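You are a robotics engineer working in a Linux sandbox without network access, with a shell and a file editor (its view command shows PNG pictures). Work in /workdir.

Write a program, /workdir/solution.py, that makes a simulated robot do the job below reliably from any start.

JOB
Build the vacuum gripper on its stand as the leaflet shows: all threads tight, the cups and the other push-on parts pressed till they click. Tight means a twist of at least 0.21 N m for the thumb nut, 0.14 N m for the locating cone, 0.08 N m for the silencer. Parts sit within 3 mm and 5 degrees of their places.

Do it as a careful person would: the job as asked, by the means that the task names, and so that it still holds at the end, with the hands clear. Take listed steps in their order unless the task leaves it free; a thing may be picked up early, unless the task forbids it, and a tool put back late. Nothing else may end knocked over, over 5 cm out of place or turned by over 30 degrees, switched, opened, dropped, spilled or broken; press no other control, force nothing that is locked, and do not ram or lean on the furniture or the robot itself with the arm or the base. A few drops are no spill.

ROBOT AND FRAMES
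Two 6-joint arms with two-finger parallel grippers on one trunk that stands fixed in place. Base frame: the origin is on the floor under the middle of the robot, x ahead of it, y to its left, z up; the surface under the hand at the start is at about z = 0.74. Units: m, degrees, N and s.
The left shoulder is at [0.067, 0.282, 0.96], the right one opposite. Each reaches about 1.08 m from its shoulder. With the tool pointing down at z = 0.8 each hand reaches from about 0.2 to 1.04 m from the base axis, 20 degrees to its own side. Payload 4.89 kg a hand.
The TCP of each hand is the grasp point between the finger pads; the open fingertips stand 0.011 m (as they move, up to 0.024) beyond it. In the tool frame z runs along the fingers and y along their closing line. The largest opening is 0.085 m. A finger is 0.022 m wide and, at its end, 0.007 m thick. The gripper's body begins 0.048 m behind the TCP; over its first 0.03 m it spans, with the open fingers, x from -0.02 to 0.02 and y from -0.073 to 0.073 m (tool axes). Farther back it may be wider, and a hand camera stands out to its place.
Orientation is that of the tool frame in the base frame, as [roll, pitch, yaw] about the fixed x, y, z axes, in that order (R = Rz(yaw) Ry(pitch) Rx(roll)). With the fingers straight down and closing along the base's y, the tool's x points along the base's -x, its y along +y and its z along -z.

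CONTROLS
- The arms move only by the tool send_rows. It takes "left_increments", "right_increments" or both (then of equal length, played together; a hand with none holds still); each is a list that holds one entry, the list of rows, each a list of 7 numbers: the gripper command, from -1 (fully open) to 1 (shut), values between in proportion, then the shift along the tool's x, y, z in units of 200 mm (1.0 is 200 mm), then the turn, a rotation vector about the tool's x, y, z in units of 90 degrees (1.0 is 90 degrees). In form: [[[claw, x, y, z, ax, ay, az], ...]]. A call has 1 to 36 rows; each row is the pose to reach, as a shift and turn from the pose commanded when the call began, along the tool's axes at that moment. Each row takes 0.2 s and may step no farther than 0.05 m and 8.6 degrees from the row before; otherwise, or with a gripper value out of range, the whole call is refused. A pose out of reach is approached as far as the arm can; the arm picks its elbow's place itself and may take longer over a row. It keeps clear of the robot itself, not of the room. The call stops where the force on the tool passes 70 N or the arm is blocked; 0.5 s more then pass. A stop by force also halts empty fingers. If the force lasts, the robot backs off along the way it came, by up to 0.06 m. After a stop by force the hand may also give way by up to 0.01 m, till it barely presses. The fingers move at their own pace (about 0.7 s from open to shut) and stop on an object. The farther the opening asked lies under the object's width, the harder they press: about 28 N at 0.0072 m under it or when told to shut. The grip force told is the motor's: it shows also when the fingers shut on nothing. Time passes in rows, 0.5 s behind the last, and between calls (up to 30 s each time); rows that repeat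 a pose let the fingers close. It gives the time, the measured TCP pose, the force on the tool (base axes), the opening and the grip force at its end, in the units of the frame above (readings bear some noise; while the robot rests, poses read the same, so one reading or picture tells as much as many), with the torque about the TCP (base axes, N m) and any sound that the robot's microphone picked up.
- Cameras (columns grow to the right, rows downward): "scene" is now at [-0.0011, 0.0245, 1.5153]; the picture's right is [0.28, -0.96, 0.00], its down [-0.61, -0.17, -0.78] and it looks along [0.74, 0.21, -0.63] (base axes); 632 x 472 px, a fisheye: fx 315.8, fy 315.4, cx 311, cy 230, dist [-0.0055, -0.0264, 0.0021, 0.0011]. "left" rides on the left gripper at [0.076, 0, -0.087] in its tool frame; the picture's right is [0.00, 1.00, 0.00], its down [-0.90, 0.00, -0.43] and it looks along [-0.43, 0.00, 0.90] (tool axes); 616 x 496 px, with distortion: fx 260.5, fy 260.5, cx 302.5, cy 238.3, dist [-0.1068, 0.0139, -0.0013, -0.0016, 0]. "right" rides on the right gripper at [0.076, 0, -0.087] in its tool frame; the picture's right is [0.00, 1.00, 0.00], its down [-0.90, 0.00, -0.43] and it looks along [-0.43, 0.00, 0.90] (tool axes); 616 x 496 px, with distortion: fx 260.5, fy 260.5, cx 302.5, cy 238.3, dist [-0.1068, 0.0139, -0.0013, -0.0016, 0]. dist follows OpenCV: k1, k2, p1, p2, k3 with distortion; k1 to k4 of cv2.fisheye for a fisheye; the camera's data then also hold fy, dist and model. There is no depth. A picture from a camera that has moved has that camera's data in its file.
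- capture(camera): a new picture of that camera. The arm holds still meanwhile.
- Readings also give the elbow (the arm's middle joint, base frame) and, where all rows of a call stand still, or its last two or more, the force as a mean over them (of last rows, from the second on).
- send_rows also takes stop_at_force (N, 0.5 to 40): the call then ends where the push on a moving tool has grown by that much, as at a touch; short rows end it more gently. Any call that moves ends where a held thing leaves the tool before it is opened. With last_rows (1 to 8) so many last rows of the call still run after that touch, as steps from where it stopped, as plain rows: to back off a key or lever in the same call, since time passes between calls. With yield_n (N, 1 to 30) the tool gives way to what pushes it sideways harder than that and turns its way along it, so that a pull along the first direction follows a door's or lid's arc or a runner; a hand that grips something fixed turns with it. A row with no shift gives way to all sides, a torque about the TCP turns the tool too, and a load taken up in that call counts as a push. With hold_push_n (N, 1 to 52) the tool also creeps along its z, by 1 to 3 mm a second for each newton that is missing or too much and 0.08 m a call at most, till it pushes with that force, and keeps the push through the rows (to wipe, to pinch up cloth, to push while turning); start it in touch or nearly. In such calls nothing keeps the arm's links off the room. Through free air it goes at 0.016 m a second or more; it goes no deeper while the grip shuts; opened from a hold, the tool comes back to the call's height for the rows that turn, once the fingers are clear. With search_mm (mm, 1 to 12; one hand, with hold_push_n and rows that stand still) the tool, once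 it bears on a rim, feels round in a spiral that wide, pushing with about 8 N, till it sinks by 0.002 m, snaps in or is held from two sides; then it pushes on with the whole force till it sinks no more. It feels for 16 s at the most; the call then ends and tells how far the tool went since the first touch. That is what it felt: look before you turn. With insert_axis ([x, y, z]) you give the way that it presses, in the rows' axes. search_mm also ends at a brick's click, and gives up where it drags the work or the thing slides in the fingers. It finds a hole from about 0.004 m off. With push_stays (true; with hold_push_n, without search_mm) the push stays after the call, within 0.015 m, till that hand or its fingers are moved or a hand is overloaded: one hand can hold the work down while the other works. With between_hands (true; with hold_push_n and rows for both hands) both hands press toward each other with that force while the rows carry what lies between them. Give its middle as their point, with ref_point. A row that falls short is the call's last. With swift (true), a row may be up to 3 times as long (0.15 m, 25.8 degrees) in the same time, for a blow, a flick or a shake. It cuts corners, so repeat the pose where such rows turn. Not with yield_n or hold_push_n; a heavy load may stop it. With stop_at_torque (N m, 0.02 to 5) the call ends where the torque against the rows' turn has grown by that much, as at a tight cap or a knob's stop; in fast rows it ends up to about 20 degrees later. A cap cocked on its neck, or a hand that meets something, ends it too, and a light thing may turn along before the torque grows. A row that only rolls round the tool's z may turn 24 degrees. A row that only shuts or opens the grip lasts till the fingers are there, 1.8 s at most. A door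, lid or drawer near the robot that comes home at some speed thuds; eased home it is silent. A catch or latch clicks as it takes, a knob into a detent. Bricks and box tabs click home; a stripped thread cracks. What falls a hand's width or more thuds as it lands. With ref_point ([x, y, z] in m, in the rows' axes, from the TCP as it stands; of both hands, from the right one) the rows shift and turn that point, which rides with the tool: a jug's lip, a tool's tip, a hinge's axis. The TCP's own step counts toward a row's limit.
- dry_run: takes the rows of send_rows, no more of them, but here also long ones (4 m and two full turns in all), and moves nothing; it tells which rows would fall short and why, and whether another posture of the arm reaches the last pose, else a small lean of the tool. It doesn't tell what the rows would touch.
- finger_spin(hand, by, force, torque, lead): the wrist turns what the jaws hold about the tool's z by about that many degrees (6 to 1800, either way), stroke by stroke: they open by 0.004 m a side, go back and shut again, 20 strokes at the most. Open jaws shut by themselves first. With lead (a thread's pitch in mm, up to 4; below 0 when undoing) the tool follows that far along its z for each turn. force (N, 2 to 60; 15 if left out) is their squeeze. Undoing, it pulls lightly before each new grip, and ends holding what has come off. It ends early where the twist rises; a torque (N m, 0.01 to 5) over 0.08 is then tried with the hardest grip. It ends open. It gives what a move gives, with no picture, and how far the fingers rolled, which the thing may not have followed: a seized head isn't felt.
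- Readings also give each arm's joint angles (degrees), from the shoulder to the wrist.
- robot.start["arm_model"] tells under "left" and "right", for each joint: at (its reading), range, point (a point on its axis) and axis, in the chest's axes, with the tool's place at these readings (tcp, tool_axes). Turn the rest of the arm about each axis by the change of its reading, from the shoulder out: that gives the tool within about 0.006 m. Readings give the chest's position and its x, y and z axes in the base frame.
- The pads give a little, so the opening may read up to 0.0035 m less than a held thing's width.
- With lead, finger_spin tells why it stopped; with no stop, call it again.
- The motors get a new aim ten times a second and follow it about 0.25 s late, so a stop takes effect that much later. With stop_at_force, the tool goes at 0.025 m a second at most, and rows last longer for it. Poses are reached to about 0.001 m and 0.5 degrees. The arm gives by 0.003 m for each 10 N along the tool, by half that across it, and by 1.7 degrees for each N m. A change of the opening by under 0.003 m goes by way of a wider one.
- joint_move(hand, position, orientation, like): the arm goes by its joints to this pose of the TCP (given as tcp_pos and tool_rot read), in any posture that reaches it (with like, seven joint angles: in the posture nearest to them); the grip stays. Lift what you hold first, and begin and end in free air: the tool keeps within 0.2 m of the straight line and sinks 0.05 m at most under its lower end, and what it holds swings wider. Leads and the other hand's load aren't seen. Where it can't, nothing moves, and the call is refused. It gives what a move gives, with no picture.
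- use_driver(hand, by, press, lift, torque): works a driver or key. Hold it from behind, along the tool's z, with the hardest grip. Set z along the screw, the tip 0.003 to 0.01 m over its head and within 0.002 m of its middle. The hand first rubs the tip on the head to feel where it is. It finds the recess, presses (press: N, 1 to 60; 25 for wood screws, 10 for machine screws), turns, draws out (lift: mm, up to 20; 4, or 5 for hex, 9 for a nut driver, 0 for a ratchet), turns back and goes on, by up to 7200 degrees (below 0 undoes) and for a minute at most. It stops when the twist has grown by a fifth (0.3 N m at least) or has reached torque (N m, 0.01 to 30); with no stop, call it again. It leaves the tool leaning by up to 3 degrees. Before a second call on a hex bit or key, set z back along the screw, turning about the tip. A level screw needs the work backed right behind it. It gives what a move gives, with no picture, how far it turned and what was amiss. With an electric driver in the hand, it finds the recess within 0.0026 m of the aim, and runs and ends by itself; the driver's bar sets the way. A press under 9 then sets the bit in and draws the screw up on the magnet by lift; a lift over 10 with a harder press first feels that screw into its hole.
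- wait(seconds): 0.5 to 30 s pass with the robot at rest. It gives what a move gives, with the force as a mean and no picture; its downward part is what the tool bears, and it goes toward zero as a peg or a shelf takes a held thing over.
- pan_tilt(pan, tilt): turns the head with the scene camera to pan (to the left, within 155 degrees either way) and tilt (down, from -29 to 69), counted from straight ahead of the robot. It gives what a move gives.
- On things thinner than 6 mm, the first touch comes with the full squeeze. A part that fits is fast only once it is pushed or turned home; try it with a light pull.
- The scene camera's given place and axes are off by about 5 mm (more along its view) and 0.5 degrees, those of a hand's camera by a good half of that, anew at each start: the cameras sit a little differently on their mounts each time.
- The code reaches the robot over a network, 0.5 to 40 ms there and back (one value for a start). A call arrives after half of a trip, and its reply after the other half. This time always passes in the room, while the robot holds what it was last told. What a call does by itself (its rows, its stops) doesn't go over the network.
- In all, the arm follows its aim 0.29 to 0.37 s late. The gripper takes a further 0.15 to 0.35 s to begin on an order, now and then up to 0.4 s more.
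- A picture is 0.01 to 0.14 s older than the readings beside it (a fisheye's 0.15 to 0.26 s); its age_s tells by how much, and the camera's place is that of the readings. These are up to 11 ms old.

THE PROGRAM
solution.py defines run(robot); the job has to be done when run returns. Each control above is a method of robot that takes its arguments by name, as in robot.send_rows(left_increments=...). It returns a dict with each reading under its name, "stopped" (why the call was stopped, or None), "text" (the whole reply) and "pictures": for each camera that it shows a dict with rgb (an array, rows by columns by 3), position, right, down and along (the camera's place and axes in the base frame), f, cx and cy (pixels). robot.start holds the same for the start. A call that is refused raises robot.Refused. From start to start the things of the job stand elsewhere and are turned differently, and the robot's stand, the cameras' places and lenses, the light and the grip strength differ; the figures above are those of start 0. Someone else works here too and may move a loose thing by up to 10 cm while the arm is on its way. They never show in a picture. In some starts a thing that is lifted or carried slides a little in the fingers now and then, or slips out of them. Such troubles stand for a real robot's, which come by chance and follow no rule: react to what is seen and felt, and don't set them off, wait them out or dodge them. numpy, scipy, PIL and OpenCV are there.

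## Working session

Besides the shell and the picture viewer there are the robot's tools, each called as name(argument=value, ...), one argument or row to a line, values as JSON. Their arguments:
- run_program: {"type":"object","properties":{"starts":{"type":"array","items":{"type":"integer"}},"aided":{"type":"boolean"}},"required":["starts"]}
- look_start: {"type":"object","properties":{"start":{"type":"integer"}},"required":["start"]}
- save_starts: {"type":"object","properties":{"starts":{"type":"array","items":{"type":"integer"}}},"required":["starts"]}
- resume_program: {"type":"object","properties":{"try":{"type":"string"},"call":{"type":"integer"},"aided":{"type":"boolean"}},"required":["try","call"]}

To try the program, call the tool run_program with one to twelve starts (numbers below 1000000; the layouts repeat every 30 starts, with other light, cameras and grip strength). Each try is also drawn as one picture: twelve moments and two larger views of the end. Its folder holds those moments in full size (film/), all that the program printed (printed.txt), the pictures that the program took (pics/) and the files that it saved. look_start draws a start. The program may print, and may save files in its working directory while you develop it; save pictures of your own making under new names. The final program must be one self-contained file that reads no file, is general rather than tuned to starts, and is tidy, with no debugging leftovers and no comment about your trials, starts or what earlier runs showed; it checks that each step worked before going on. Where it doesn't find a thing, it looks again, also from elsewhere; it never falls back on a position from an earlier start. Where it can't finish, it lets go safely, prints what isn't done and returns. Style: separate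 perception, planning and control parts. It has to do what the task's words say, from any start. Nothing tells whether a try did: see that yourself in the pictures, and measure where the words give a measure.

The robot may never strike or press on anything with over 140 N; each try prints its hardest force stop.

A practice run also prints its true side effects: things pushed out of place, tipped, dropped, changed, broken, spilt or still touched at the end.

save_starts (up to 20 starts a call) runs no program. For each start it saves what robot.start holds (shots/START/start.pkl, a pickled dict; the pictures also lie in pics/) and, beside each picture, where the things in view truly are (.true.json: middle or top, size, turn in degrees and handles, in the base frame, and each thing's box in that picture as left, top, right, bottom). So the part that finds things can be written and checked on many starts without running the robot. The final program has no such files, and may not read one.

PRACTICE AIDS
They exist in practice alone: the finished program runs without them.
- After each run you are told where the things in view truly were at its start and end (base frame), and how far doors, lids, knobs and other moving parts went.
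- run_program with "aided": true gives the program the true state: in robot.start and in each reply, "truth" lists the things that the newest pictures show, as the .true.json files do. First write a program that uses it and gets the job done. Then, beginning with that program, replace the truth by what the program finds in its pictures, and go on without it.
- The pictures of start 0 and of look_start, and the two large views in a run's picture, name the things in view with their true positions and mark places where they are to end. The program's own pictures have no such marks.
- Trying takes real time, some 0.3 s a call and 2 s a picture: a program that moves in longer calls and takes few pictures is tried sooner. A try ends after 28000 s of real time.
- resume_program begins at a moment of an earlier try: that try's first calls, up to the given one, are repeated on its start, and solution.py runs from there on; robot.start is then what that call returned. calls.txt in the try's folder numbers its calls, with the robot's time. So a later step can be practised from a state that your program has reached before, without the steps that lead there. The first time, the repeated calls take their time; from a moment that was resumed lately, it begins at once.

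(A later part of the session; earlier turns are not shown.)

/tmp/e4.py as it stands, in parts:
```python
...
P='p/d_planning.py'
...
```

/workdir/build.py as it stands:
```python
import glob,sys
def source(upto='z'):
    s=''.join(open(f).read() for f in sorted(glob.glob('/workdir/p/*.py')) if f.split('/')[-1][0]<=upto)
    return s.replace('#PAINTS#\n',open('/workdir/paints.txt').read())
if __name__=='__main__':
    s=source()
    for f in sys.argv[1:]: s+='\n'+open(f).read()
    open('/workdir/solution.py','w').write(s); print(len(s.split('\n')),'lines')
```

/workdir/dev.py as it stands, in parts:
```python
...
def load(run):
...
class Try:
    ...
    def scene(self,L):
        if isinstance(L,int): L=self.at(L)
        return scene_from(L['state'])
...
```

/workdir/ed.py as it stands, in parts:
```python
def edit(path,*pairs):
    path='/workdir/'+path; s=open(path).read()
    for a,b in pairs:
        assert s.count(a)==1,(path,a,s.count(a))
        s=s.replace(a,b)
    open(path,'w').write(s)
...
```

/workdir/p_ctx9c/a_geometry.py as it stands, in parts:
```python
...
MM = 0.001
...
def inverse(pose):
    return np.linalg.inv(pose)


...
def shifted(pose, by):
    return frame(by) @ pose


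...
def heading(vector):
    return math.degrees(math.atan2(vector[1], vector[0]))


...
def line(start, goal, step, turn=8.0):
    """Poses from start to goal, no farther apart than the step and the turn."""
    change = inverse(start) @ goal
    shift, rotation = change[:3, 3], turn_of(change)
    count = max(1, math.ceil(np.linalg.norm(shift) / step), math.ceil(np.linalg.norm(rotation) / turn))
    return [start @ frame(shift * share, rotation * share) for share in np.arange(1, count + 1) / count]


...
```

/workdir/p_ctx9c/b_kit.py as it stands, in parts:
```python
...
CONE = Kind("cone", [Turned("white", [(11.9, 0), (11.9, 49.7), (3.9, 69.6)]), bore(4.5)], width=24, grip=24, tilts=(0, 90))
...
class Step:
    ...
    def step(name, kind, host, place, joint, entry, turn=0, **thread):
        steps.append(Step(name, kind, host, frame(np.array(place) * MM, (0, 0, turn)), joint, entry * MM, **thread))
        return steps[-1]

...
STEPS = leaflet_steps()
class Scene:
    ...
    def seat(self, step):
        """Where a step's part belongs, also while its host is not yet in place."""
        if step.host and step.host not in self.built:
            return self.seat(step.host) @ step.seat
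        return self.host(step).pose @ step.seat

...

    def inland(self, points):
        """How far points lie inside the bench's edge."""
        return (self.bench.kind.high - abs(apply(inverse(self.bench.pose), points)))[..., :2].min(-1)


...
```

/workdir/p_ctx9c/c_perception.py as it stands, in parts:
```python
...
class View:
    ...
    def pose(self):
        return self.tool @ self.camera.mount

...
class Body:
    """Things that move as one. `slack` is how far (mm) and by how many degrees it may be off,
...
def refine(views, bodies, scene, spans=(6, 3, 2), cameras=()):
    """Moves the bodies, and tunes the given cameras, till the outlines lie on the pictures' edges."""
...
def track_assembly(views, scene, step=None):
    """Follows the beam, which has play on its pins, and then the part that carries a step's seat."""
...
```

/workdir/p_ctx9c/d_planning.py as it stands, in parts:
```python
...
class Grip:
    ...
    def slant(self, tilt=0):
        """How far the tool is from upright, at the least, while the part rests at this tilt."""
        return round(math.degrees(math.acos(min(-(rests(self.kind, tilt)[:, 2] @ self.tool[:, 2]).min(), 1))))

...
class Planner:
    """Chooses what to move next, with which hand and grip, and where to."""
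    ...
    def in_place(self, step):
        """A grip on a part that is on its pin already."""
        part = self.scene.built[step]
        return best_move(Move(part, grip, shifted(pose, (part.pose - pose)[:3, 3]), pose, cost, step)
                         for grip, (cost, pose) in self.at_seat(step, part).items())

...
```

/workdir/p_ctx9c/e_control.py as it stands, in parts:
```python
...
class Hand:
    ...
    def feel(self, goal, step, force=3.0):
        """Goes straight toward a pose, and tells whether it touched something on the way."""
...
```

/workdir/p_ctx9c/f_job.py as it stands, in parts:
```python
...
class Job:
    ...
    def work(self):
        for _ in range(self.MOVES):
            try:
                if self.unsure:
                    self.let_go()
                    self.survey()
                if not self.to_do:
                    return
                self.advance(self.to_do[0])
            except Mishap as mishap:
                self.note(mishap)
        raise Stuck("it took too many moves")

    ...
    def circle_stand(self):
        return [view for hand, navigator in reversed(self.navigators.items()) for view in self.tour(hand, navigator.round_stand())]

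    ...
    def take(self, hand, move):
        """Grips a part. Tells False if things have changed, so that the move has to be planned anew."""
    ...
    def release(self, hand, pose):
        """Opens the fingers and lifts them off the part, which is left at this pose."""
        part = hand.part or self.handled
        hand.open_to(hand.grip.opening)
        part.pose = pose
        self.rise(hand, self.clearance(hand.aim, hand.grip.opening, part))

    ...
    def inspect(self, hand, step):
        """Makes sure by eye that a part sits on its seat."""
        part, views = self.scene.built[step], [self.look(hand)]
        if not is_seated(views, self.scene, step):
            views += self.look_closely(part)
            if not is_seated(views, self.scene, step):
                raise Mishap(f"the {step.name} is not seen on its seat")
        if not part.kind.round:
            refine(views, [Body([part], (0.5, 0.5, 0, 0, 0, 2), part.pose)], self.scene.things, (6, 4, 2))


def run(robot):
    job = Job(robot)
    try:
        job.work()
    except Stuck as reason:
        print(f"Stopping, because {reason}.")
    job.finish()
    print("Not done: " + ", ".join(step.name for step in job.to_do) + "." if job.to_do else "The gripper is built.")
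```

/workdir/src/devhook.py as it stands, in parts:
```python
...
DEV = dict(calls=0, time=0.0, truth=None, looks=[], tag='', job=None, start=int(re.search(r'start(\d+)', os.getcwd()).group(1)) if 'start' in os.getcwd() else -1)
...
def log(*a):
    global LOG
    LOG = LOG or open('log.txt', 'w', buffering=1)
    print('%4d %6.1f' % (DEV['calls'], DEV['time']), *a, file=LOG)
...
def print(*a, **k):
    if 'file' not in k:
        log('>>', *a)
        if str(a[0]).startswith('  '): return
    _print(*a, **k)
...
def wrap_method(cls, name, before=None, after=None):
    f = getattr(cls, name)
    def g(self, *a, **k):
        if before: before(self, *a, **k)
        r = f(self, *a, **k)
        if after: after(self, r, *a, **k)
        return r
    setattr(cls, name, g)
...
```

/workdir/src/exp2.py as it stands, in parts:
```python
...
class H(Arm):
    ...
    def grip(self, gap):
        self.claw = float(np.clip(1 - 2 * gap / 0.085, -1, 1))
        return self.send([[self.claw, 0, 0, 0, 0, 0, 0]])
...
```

```bash
cd /workdir && for d in runs/031_start1*; do grep -m1 surveyed $d/log.txt | cut -c1-110; done; cat dev.py | head -60; python - <<'E'
import pickle,glob,numpy as np,math
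for d in sorted(glob.glob('runs/031_start1*')):
    f=open(d+'/states.pkl','rb'); S=[]
    try:
        while 1: S.append(pickle.load(f))
    except EOFError: pass
    s=S[-1]; st=s['stand'][1]; h=lambda p: math.degrees(math.atan2(p[1,0],p[0,0]))
    b=np.linalg.inv(st)@s['built'][0][1]
    arms=[np.linalg.inv(s['built'][0][1])@s['built'][k][1] for k in (1,2)]
    print(d[-3:], 'stand %.2f'%h(st), 'beam',np.round(b[:2,3]*1000,1),'%.2f'%h(b), 'arms',[ (np.round(a[:2,3]*1000,1).tolist(),round(h(a)%180-90,2)) for a in arms])
E
```

```text
  66  100.2   surveyed; lacking [] stand [854.9 -49.9] -90.0 []
  79  142.1   surveyed; lacking [] stand [855.   50.1] -90.0 []
  66  102.5   surveyed; lacking [] stand [855.   0.] -90.0 []
  65  102.0   surveyed; lacking [] stand [854.9 100.4] -89.9 []
  66  100.7   surveyed; lacking [] stand [854.8  -0. ] -90.0 []
  66  102.2   surveyed; lacking [] stand [855.   49.9] -89.9 []
  66  100.6   surveyed; lacking [] stand [855.   49.9] -90.0 []
  66  102.4   surveyed; lacking [] stand [854.9  50. ] -90.0 []
  66  103.7   surveyed; lacking [] stand [855. -50.] -90.0 []
  66  106.0   surveyed; lacking [] stand [854.9  50.1] -90.0 []
  66  103.3   surveyed; lacking [] stand [854.9 -49.7] -90.0 []
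  66  103.1   surveyed; lacking [] stand [854.9  49.9] -90.0 []
import sys,os,glob,pickle,time,types
os.environ.setdefault('OPENBLAS_NUM_THREADS','1')
sys.path.insert(0,'/workdir'); import build
_n='lib_%d'%os.getpid(); open(f'/tmp/{_n}.py','w').write(build.source(os.environ.get('UPTO','z'))); sys.path.insert(0,'/tmp')
lib_=__import__(_n); globals().update({k:v for k,v in vars(lib_).items() if not k.startswith('__')})
np.set_printoptions(suppress=True,precision=2,linewidth=220)
NAMES={'gripper beam':BEAM,'cross arm':CROSS_ARM,'vacuum ejector':EJECTOR,'thumb nut':NUT,'silencer':SILENCER,'vacuum filter':FILTER,'air coupling':PLUG,'part sensor':SENSOR,'locating cone':CONE,'coil spring':SPRING,'bellows cup':CUP}
KN={v:k for k,v in vars(lib_).items() if isinstance(v,Kind)}
def load(run):
    D=pickle.load(open(run+'/survey.pkl','rb')); cams={}; views=[]; truth={}
    for s in D['shots']:
        pic=dict(s['pic']); pic['rgb']=cv2.imdecode(pic['rgb'],1)
        if s['side'] not in cams: cams[s['side']]=Camera(pic,s['tool'])
        v=View(cams[s['side']],pic['rgb'],s['tool'],s['gap']); v.name=s['name']; v.side=s['side']; v.rgb=pic['rgb']; views.append(v)
        for t in s['truth']:
            if t['name'] in NAMES: truth[t['name'],round(t['centre'][0],2),round(t['centre'][1],2)]=t
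    T=[]
    for t in truth.values():
        k=NAMES[t['name']]; th=Thing(k,frame((*t['centre'][:2],TABLE),(0,0,t['yaw']+(90 if k is CROSS_ARM else 0))))
        if not any(distance(th.pose,o.pose)<.005 for o in T): T.append(th)
    return views,list(cams.values()),T,D['start']
def stream(path):
    out=[]
    with open(path,'rb') as f:
        while True:
            try: out.append(pickle.load(f))
            except (EOFError,pickle.UnpicklingError): return out
def scene_from(S):
    sc=Scene(); T=lambda t:t and Thing(getattr(lib_,t[0]),t[1].copy())
    if S['bench']:
        h=S['bench'][0]/MM; sc.bench=Thing(Kind('bench',[Box('bench',(-h[0],h[0]),(-h[1],h[1]),(-1,0))]),S['bench'][1])
    sc.stand=T(S['stand']); sc.fixtures=[T(t) for t in S['fixtures']]; sc.loose=[T(t) for t in S['loose']]; sc.built={STEPS[i]:T(t) for i,t in S['built'].items()}
    return sc
class Try:
    def __init__(self,run):
        self.run=glob.glob('/workdir/runs/'+run)[0]; self.start=pickle.load(open(self.run+'/start.pkl','rb')); self.looks=stream(self.run+'/looks.pkl')
        tool=lambda s:frame(self.start[s+'_tcp_pos'])@frame(turn=Rotation.from_euler('xyz',self.start[s+'_tool_rot'],degrees=True).as_rotvec(degrees=True))
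        self.cams={s:Camera(self.start['pictures'][s],tool(s)) for s in ('left','right')}
        for s,c in self.cams.items(): c.first=c.mount; c.mount=self.looks[-1]['state']['mounts'][s]
        self.arms={s:Arm(self.start,s) for s in self.cams}
    def view(self,L):
        if isinstance(L,int): L=self.at(L)
        rgb=cv2.imdecode(L['png'],1); v=View(self.cams[L['side']],rgb,L['tool'],L['gap']); v.rgb=rgb; v.L=L; return v
    def at(self,call): return min(self.looks,key=lambda L:abs(L['call']-call))
    def scene(self,L):
        if isinstance(L,int): L=self.at(L)
        return scene_from(L['state'])
def drawn(v,things,scene=None,scale=1,crop=(0,0,616,400)):
    im=cv2.resize(v.image,None,fx=scale,fy=scale,interpolation=cv2.INTER_CUBIC)
    for t in things:
        P=sightings(v,t,scene or things,2)[0]
        if len(P):
            for u in v.project(P): cv2.circle(im,tuple(np.round(((u+.5)*scale-.5)*16).astype(int)),10,(255,0,255),-1,cv2.LINE_AA,4)
    return im[crop[1]*scale:crop[3]*scale,crop[0]*scale:crop[2]*scale]
def sheet(ims,name='a',cols=3):
    ims=list(ims)
    while len(ims)%cols: ims.append(ims[0]*0)
    cv2.imwrite(f'/workdir/v/{name}.png',np.vstack([np.hstack(ims[k:k+cols]) for k in range(0,len(ims),cols)])[...,::-1])
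def overlay(views,things,name='a',scale=1,cols=3,crop=(0,0,616,400),scene=None):
    sheet([drawn(v,things,scene,scale,crop) for v in views],name,cols)
100 stand -90.01 beam [0.1 0.4] -0.63 arms [([87.7, 0.1], -0.12), ([-87.8, 0.7], -0.39)]
101 stand -90.02 beam [ 0.2 -0.6] -0.34 arms [([87.9, 0.1], 0.29), ([-88.4, -0.3], 0.07)]
102 stand -89.99 beam [-0.1  0.2] -0.45 arms [([87.5, 0.0], 0.22), ([-88.2, -0.8], 0.35)]
103 stand -89.95 beam [ 0.1 -0.2] -0.34 arms [([88.0, -0.4], 0.32), ([-87.8, -0.2], 0.13)]
104 stand -90.00 beam [-0.1  0.3] -0.41 arms [([88.3, 0.5], 0.03), ([-87.6, -0.7], 0.25)]
105 stand -89.94 beam [ 0.  -0.3] -0.37 arms [([87.8, 0.1], -0.03), ([-88.3, -0.3], 0.12)]
106 stand -90.00 beam [0.1 0.1] -0.50 arms [([88.0, -0.7], 0.19), ([-88.3, -0.6], 0.41)]
107 stand -89.96 beam [-0.2  0.3] -0.52 arms [([88.3, -0.1], -0.32), ([-87.8, -0.7], 0.37)]
108 stand -89.99 beam [-0.1 -0.2] -0.15 arms [([87.7, 0.1], 0.53), ([-87.5, 0.1], -0.02)]
109 stand -89.98 beam [0.3 0.2] -0.38 arms [([87.7, -0.0], 0.08), ([-88.2, 0.2], 0.49)]
110 stand -90.00 beam [-0.4 -0.2] -0.53 arms [([87.8, 0.4], -0.28), ([-87.9, -0.2], -0.14)]
111 stand -90.00 beam [0.1 0.2] -0.80 arms [([87.5, -0.7], 0.05), ([-88.5, 0.3], -0.14)]
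```

```bash
cd /workdir && ls runs/032_start121/pics | head -6; python - <<'E'
import glob,json,numpy as np
F=sorted(glob.glob('runs/032_start121/pics/*.json'))
print(len(F)); d=json.load(open(F[5])); print(d.keys())
calls=[l.split() for l in open('runs/032_start121/calls.txt') if 'capture' in l]
print(len(calls))
F=[f for f in F if 'true' not in f]
out=[]
for k,f in enumerate(F):
    d=json.load(open(f)); out.append((f.split('/')[-1][:-5],np.round(np.array(d['position'])*1000).astype(int).tolist()))
off=len(F)-len(calls)
for k,(n,p) in enumerate(out):
    if k>=off and 2450<float(calls[k-off][1])<3250: print(n,calls[k-off][1],p,end=' | ')
E
```

```text
000_left.json
000_left.png
000_right.json
000_right.png
000_scene.json
000_scene.png
581
dict_keys(['position', 'right', 'down', 'along', 'f', 'cx', 'cy', 'fy', 'dist', 'model', 'age_s'])
578
1981_left 2451.3 [687, 110, 1057] | 1984_left 2465.9 [854, 110, 1020] | 1987_left 2478.2 [852, 330, 1018] | 1990_left 2481.6 [851, 549, 1021] | 1994_right 2484.8 [686, -549, 1056] | 1997_right 2487.9 [683, -328, 1056] | 2000_right 2491.2 [683, -110, 1058] | 2003_right 2494.3 [852, -109, 1019] | 2006_right 2501.5 [850, -330, 1019] | 2009_right 2504.8 [850, -548, 1019] | 2013_right 2508.1 [892, 22, 999] | 2016_right 2511.2 [791, -19, 997] | 2019_right 2514.4 [750, 80, 998] | 2022_right 2517.8 [848, 122, 997] | 2028_left 2526.1 [888, 85, 996] | 2031_left 2530.8 [785, 116, 998] | 2034_left 2535.3 [753, 14, 998] | 2037_left 2540.0 [857, -18, 998] | 2042_right 2554.5 [840, 25, 965] | 2045_right 2559.2 [852, -3, 964] | 2048_right 2563.9 [883, -120, 963] | 2051_right 2568.7 [921, -167, 964] | 2057_left 2584.0 [938, 206, 924] | 205_right 2588.0 [922, -74, 969] | 2060_left 2592.1 [846, 177, 958] | 2063_left 2596.0 [822, 60, 912] | 2066_left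 2604.4 [868, 13, 931] | 2071_left 2617.7 [683, 674, 1068] | 2074_left 2724.4 [710, 420, 1069] | 2077_left 2734.0 [739, 151, 1068] | 2080_left 2742.4 [894, 64, 1065] | 2083_left 2754.2 [923, 313, 1065] | 2086_left 2760.6 [902, 573, 1069] | 2092_right 2776.7 [747, -560, 1067] | 2095_right 2780.0 [727, -289, 1067] | 2098_right 2783.1 [702, -26, 1066] | 2101_right 2786.2 [851, 59, 1066] | 2104_right 2789.4 [920, -181, 1068] | 2107_right 2792.5 [937, -447, 1065] | 2110_right 2799.6 [842, 23, 963] | 2113_right 2802.7 [851, -2, 963] | 2116_right 2806.0 [884, -120, 962] | 2119_right 2809.1 [919, -167, 963] | 2125_left 2812.3 [918, 158, 960] | 2128_left 2815.6 [857, 122, 951] | 2131_left 2823.9 [824, 4, 921] | 2134_left 2828.4 [844, -36, 920] | 2137_left 2833.1 [744, 559, 1068] | 2140_left 2837.6 [726, 289, 1067] | 2143_left 2853.4 [700, 26, 1067] | 2146_left 2858.1 [849, -60, 1069] | 2149_left 2862.8 [917, 180, 1068] | 2152_left 2867.5 [932, 447, 1067] | 2157_right 2883.3 [683, -675, 1067] | 2160_right 2887.2 [711, -421, 1066] | 2163_right 2891.9 [735, -153, 1066] | 2166_right 2896.6 [892, -64, 1064] | 2169_right 2906.7 [923, -312, 1066] | 2172_right 2923.2 [900, -572, 1066] | 2176_right 2926.5 [837, 25, 964] | 2179_right 2929.8 [847, -2, 963] | 2182_right 2932.9 [880, -118, 964] | 2185_right 2936.0 [917, -165, 963] | 2192_left 2939.1 [931, 200, 950] | 2195_left 2946.2 [849, 166, 956] | 2198_left 2949.5 [822, 49, 911] | 2201_left 2952.8 [863, 2, 928] | 2205_left 2955.9 [923, 178, 960] | 2208_left 2959.2 [851, 147, 954] | 2211_left 2962.5 [818, 27, 918] | 2214_left 2970.8 [854, -16, 920] | 2219_right 2975.3 [634, 222, 901] | 2227_right 2980.0 [841, -62, 974] | 2238_right 2984.7 [843, -63, 944] | 2241_right 3000.9 [666, -398, 926] | 2249_right 3005.6 [687, 99, 994] | 2261_right 3010.3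 [687, 99, 967] | 2267_left 3015.0 [686, 550, 1061] | 2270_left 3031.0 [686, 329, 1060] | 2273_left 3034.9 [684, 109, 1061] | 2276_left 3039.0 [852, 109, 1023] | 2279_left 3043.3 [852, 329, 1022] | 2282_left 3052.7 [852, 550, 1022] | 2286_right 3068.1 [685, -549, 1056] | 2289_right 3080.6 [683, -327, 1056] | 2292_right 3083.9 [684, -110, 1058] | 2295_right 3087.0 [851, -108, 1020] | 2298_right 3090.1 [851, -333, 1017] | 2301_right 3093.5 [852, -551, 1020] | 2305_right 3096.8 [891, 22, 999] | 2308_right 3103.9 [793, -20, 997] | 2311_right 3107.2 [750, 79, 997] | 2315_right 3110.6 [849, 122, 997] | 2321_left 3113.7 [887, 85, 1000] | 2324_left 3117.0 [784, 116, 998] | 2327_left 3120.3 [753, 13, 998] | 2330_left 3128.6 [856, -18, 999] | 2334_left 3133.1 [938, 251, 964] | 2337_left 3137.7 [872, 211, 965] | 2340_left 3142.4 [851, 92, 965] | 2343_left 3156.9 [877, 55, 965] | 2347_left 3161.6 [937, 205, 926] | 2350_left 3166.3 [842, 179, 960] | 2353_left 3170.8 [817, 59, 920] | 2356_left 3187.5 [866, 13, 931] | 2360_left 3191.4 [682, 674, 1070] | 2363_left 3196.1 [712, 416, 1067] | 2366_left 3200.4 [736, 152, 1068] | 2369_left 3208.6 [891, 60, 1068] | 2372_left 3226.8 [923, 313, 1066] | 2375_left 3229.9 [901, 572, 1066] | 2381_right 3233.2 [744, -559, 1066] | 2384_right 3236.3 [723, -284, 1065] | 2387_right 3239.6 [699, -24, 1066] | 2390_right 3242.9 [848, 63, 1065] | 
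```

```bash
cd /workdir && python - <<'E'
import glob,json,numpy as np,cv2
F=sorted(glob.glob('runs/032_start121/pics/*.png'),key=lambda f:int(f.split('/')[-1].split('_')[0]))
sel=[f for f in F if 1935<int(f.split('/')[-1].split('_')[0])<1992]
print([f.split('/')[-1] for f in sel])
ims=[]
for f in sel[-12:]:
    im=cv2.resize(cv2.imread(f),None,fx=.7,fy=.7,interpolation=cv2.INTER_AREA); cv2.putText(im,f.split('/')[-1],(5,20),0,.6,(0,255,255),2); ims.append(im)
while len(ims)%4: ims.append(ims[0]*0)
cv2.imwrite('v/a.png',np.vstack([np.hstack(ims[k:k+4]) for k in range(0,len(ims),4)]))
E
awk '$1>=1940 && $1<=1982' runs/032_start121/calls.txt | tr '\n' ';'
```

```text
['1939_left.png', '1942_left.png', '1945_left.png', '1948_left.png', '1952_left.png', '1955_left.png', '1958_left.png', '1961_left.png', '1965_left.png', '1975_left.png', '1978_left.png', '1981_left.png', '1984_left.png', '1987_left.png', '1990_left.png']
1940 3273.9 s wait;1941 3273.9 s capture;1942 3277.4 s send_rows;1943 3278.4 s wait;1944 3278.4 s capture;1945 3281.9 s send_rows;1946 3282.9 s wait;1947 3282.9 s capture;1948 3286.4 s send_rows;1949 3287.4 s wait;1950 3287.4 s capture;1951 3292.3 s send_rows;1952 3293.3 s send_rows;1953 3297.9 s send_rows;1954 3300.9 s send_rows;1955 3301.9 s wait;1956 3301.9 s capture;1957 3305.6 s send_rows;1958 3306.6 s wait;1959 3306.6 s capture;1960 3310.3 s send_rows;1961 3311.3 s wait;1962 3311.3 s capture;1963 3314.8 s send_rows;1964 3315.8 s wait;1965 3315.8 s capture;1966 3327.7 s send_rows;1967 3329.3 s send_rows;1968 3333.5 s send_rows;1969 3334.5 s wait;1970 3334.5 s capture;1971 3337.4 s send_rows;1972 3338.4 s wait;1973 3338.4 s capture;1974 3341.5 s send_rows;1975 3342.5 s wait;1976 3342.5 s capture;1977 3345.4 s send_rows;1978 3346.4 s wait;1979 3346.4 s capture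;1980 3354.2 s send_rows;1981 3355.4 s send_rows;1982 3360.3 s send_rows;
```

View /workdir/v/a.png

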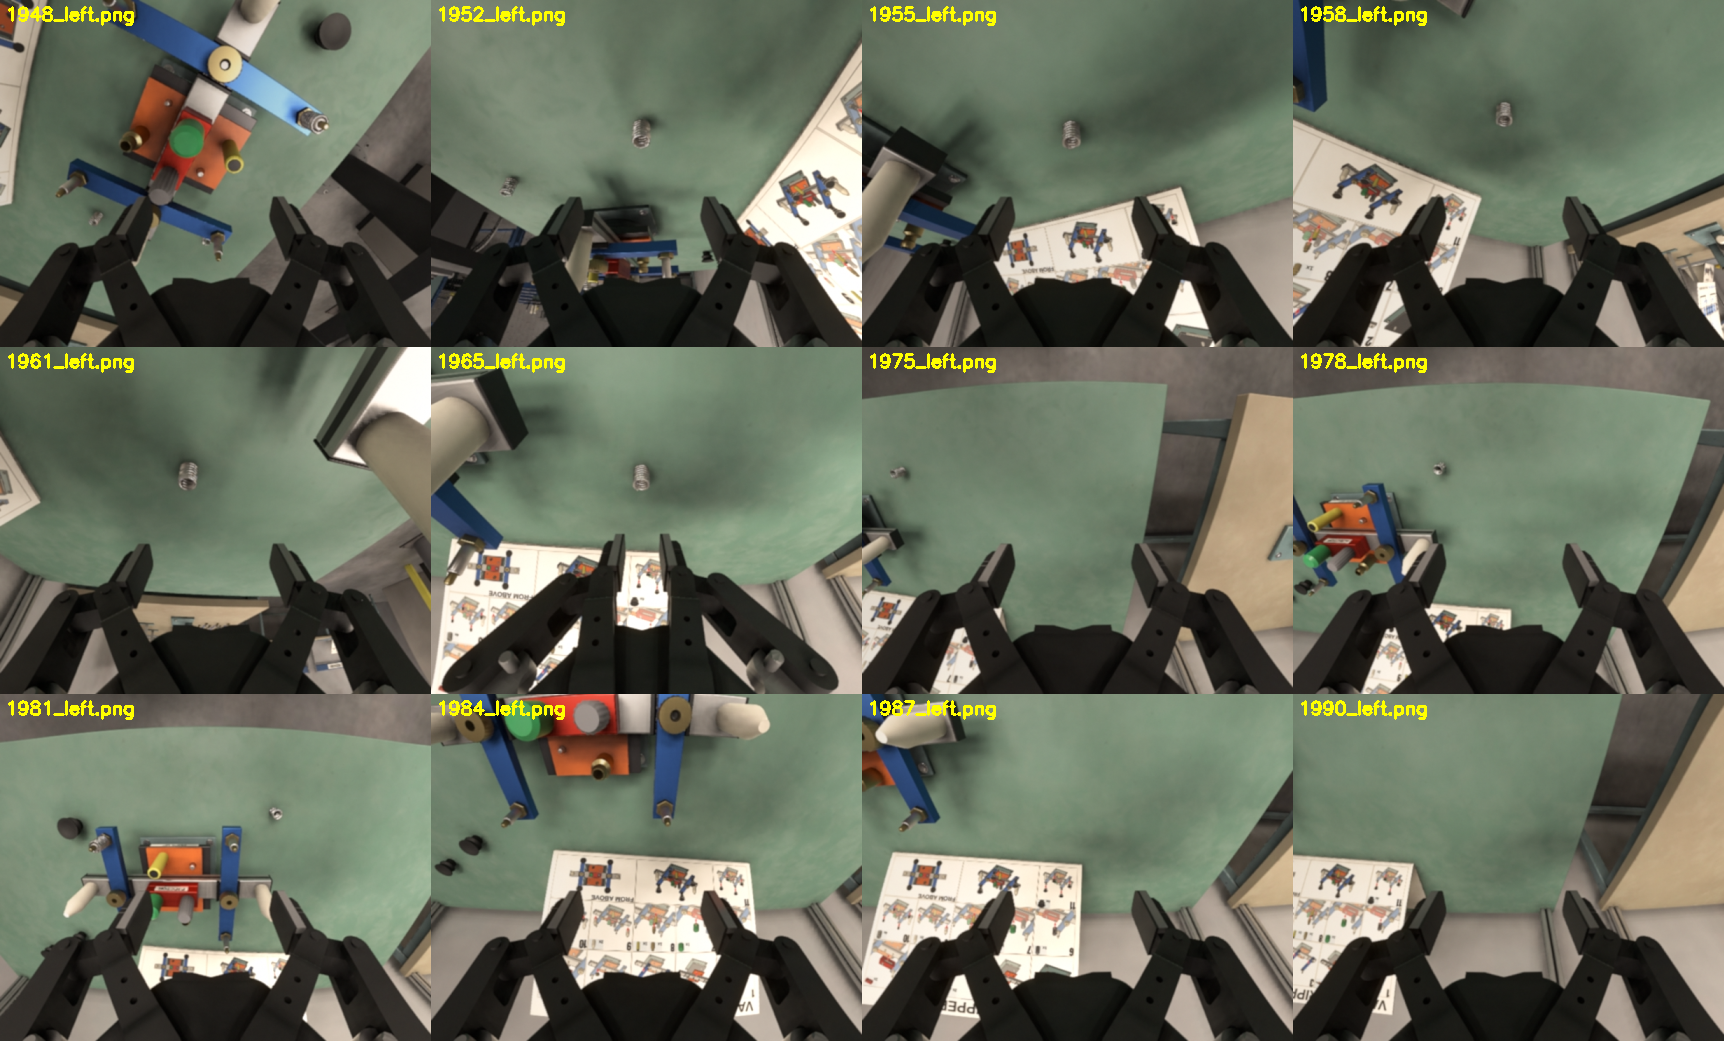

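```bash
cd /workdir && cat ed.py && cat > /tmp/x.py <<'E'
from ed import *
edit('p/b_kit.py', '''    def inland(self, points):''', '''    def skew(self, pose):
        """The shift by which a pose lies beside the stand's middle line."""
        across = self.stand.pose[:3, 1]
        return across * (across @ (pose - self.stand.pose)[:3, 3])

    def inland(self, points):''')
edit('p/f_job.py', '''                if not self.to_do:
                    return
''', '''                if not self.to_do:
                    self.square_up()
                    return
''')
edit('p/f_job.py', '''            refine(views, [Body([part], (0.5, 0.5, 0, 0, 0, 2), part.pose)], self.scene.things, (6, 4, 2))
''', '''            refine(views, [Body([part], (0.5, 0.5, 0, 0, 0, 2), part.pose)], self.scene.things, (6, 4, 2))

    def square_up(self):
        """Tightening turns the beam as far as its pins allow. Shifts it back by its cones, till it is seen to be straight."""
        for _ in range(3):
            track_assembly(self.circle_stand(), self.scene)
            skews = {step: np.linalg.norm(self.scene.skew(self.scene.seat(step))) for step in STEPS if step.kind is CONE}
            move = self.planner.in_place(max(skews, key=skews.get))
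            if max(skews.values()) < 0.0007 or move is None:
                return
            hand = self.hands[move.side]
            if self.take(hand, move):
                hand.feel(shifted(hand.aim, -self.scene.skew(move.part.pose)), 0.0004, 6)
                self.release(hand, move.start)
''')
E
python /tmp/x.py && cat >> src/devhook.py <<'E'
def skews(job):
    sc = job.scene; b = inverse(sc.stand.pose) @ sc.built[STEPS[0]].pose
    return 'beam %s %.2f' % (np.round(b[:2, 3] / MM, 1), heading(b[:, 0])), [np.round(sc.skew(sc.seat(s))[0] / MM, 1) for s in STEPS if s.kind is CONE]
wrap_method(Job, 'square_up', lambda job: log('SQUARE', *skews(job)), lambda job, r: log('SQUARED', *skews(job)))
wrap_method(Planner, 'in_place', lambda p, step: DEV['job'] and not DEV['job'].to_do and log('  SQUARE look', *skews(DEV['job'])))
E
cat > /tmp/y.py <<'E'
from dev import *
for r in ('031_start100','031_start111'):
    T=Try(r); sc=T.scene(T.looks[-1]); P=Planner(T.arms,sc)
    for s in STEPS:
        if s.kind is CONE:
            m=P.in_place(s); print(r,s.name,sc.skew(sc.seat(s))/MM,m and (m.side,m.cost,m.grip.slant(),(m.start@m.grip.tool)[:3,1]))
E
python /tmp/y.py; python build.py src/devhook.py
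```

```text
def edit(path,*pairs):
    path='/workdir/'+path; s=open(path).read()
    for a,b in pairs:
        assert s.count(a)==1,(path,a,s.count(a))
        s=s.replace(a,b)
    open(path,'w').write(s)
def between(path,a,b,new):
    path='/workdir/'+path; s=open(path).read(); i=s.index(a); j=s.index(b,i); open(path,'w').write(s[:i]+new+s[j:])
2292 linesTraceback (most recent call last):
  File "/tmp/x.py", line 2, in <module>
    edit('p/b_kit.py', '''    def inland(self, points):''', '''    def skew(self, pose):
    ~~~~^^^^^^^^^^^^^^^^^^^^^^^^^^^^^^^^^^^^^^^^^^^^^^^^^^^^^^^^^^^^^^^^^^^^^^^^^^^^^^^^
            """The shift by which a pose lies beside the stand's middle line."""
            ^^^^^^^^^^^^^^^^^^^^^^^^^^^^^^^^^^^^^^^^^^^^^^^^^^^^^^^^^^^^^^^^^^^^
    ...<2 lines>...
    
    
        def inland(self, points):''')
        ^^^^^^^^^^^^^^^^^^^^^^^^^^^^^
  File "/workdir/ed.py", line 3, in edit
    for a,b in pairs:
        ^^^
ValueError: too many values to unpack (expected 2)
Traceback (most recent call last):
  File "/tmp/y.py", line 6, in <module>
    m=P.in_place(s); print(r,s.name,sc.skew(sc.seat(s))/MM,m and (m.side,m.cost,m.grip.slant(),(m.start@m.grip.tool)[:3,1]))
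                                    ^^^^^^^
AttributeError: 'Scene' object has no attribute 'skew'
```

```bash
cd /workdir && sed -i "s/^from ed import \*/import ed\ndef edit(p,a,b): ed.edit(p,(a,b))/" /tmp/x.py && python /tmp/x.py && cat >> src/devhook.py <<'E'
def skews(job):
    sc = job.scene; b = inverse(sc.stand.pose) @ sc.built[STEPS[0]].pose
    return 'beam %s %.2f' % (np.round(b[:2, 3] / MM, 1), heading(b[:, 0])), [float(np.round(sc.skew(sc.seat(s))[0] / MM, 1)) for s in STEPS if s.kind is CONE]
wrap_method(Job, 'square_up', lambda job: log('SQUARE', *skews(job)), lambda job, r: log('SQUARED', *skews(job)))
wrap_method(Planner, 'in_place', lambda p, step: DEV['job'] and not DEV['job'].to_do and log('  SQUARE look', *skews(DEV['job'])))
E
grep -c "def skews" src/devhook.py; python /tmp/y.py; python build.py src/devhook.py; python -c "import ast;ast.parse(open('/workdir/solution.py').read())"
```

```text
1
031_start100 right cone [-1.13  0.    0.  ] ('right', 0.20229889279404098, 0, array([-0.69, -0.72,  0.  ]))
031_start100 left cone [ 1.38 -0.   -0.  ] ('left', 0.003801296015745187, 0, array([-0.69, -0.72,  0.  ]))
031_start111 right cone [-2.09  0.    0.  ] ('right', 0.26046065310973493, 0, array([-0.68, -0.74,  0.  ]))
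031_start111 left cone [ 2.26 -0.   -0.  ] ('left', 0.0616095636603724, 0, array([-0.68, -0.74,  0.  ]))
2316 lines
```

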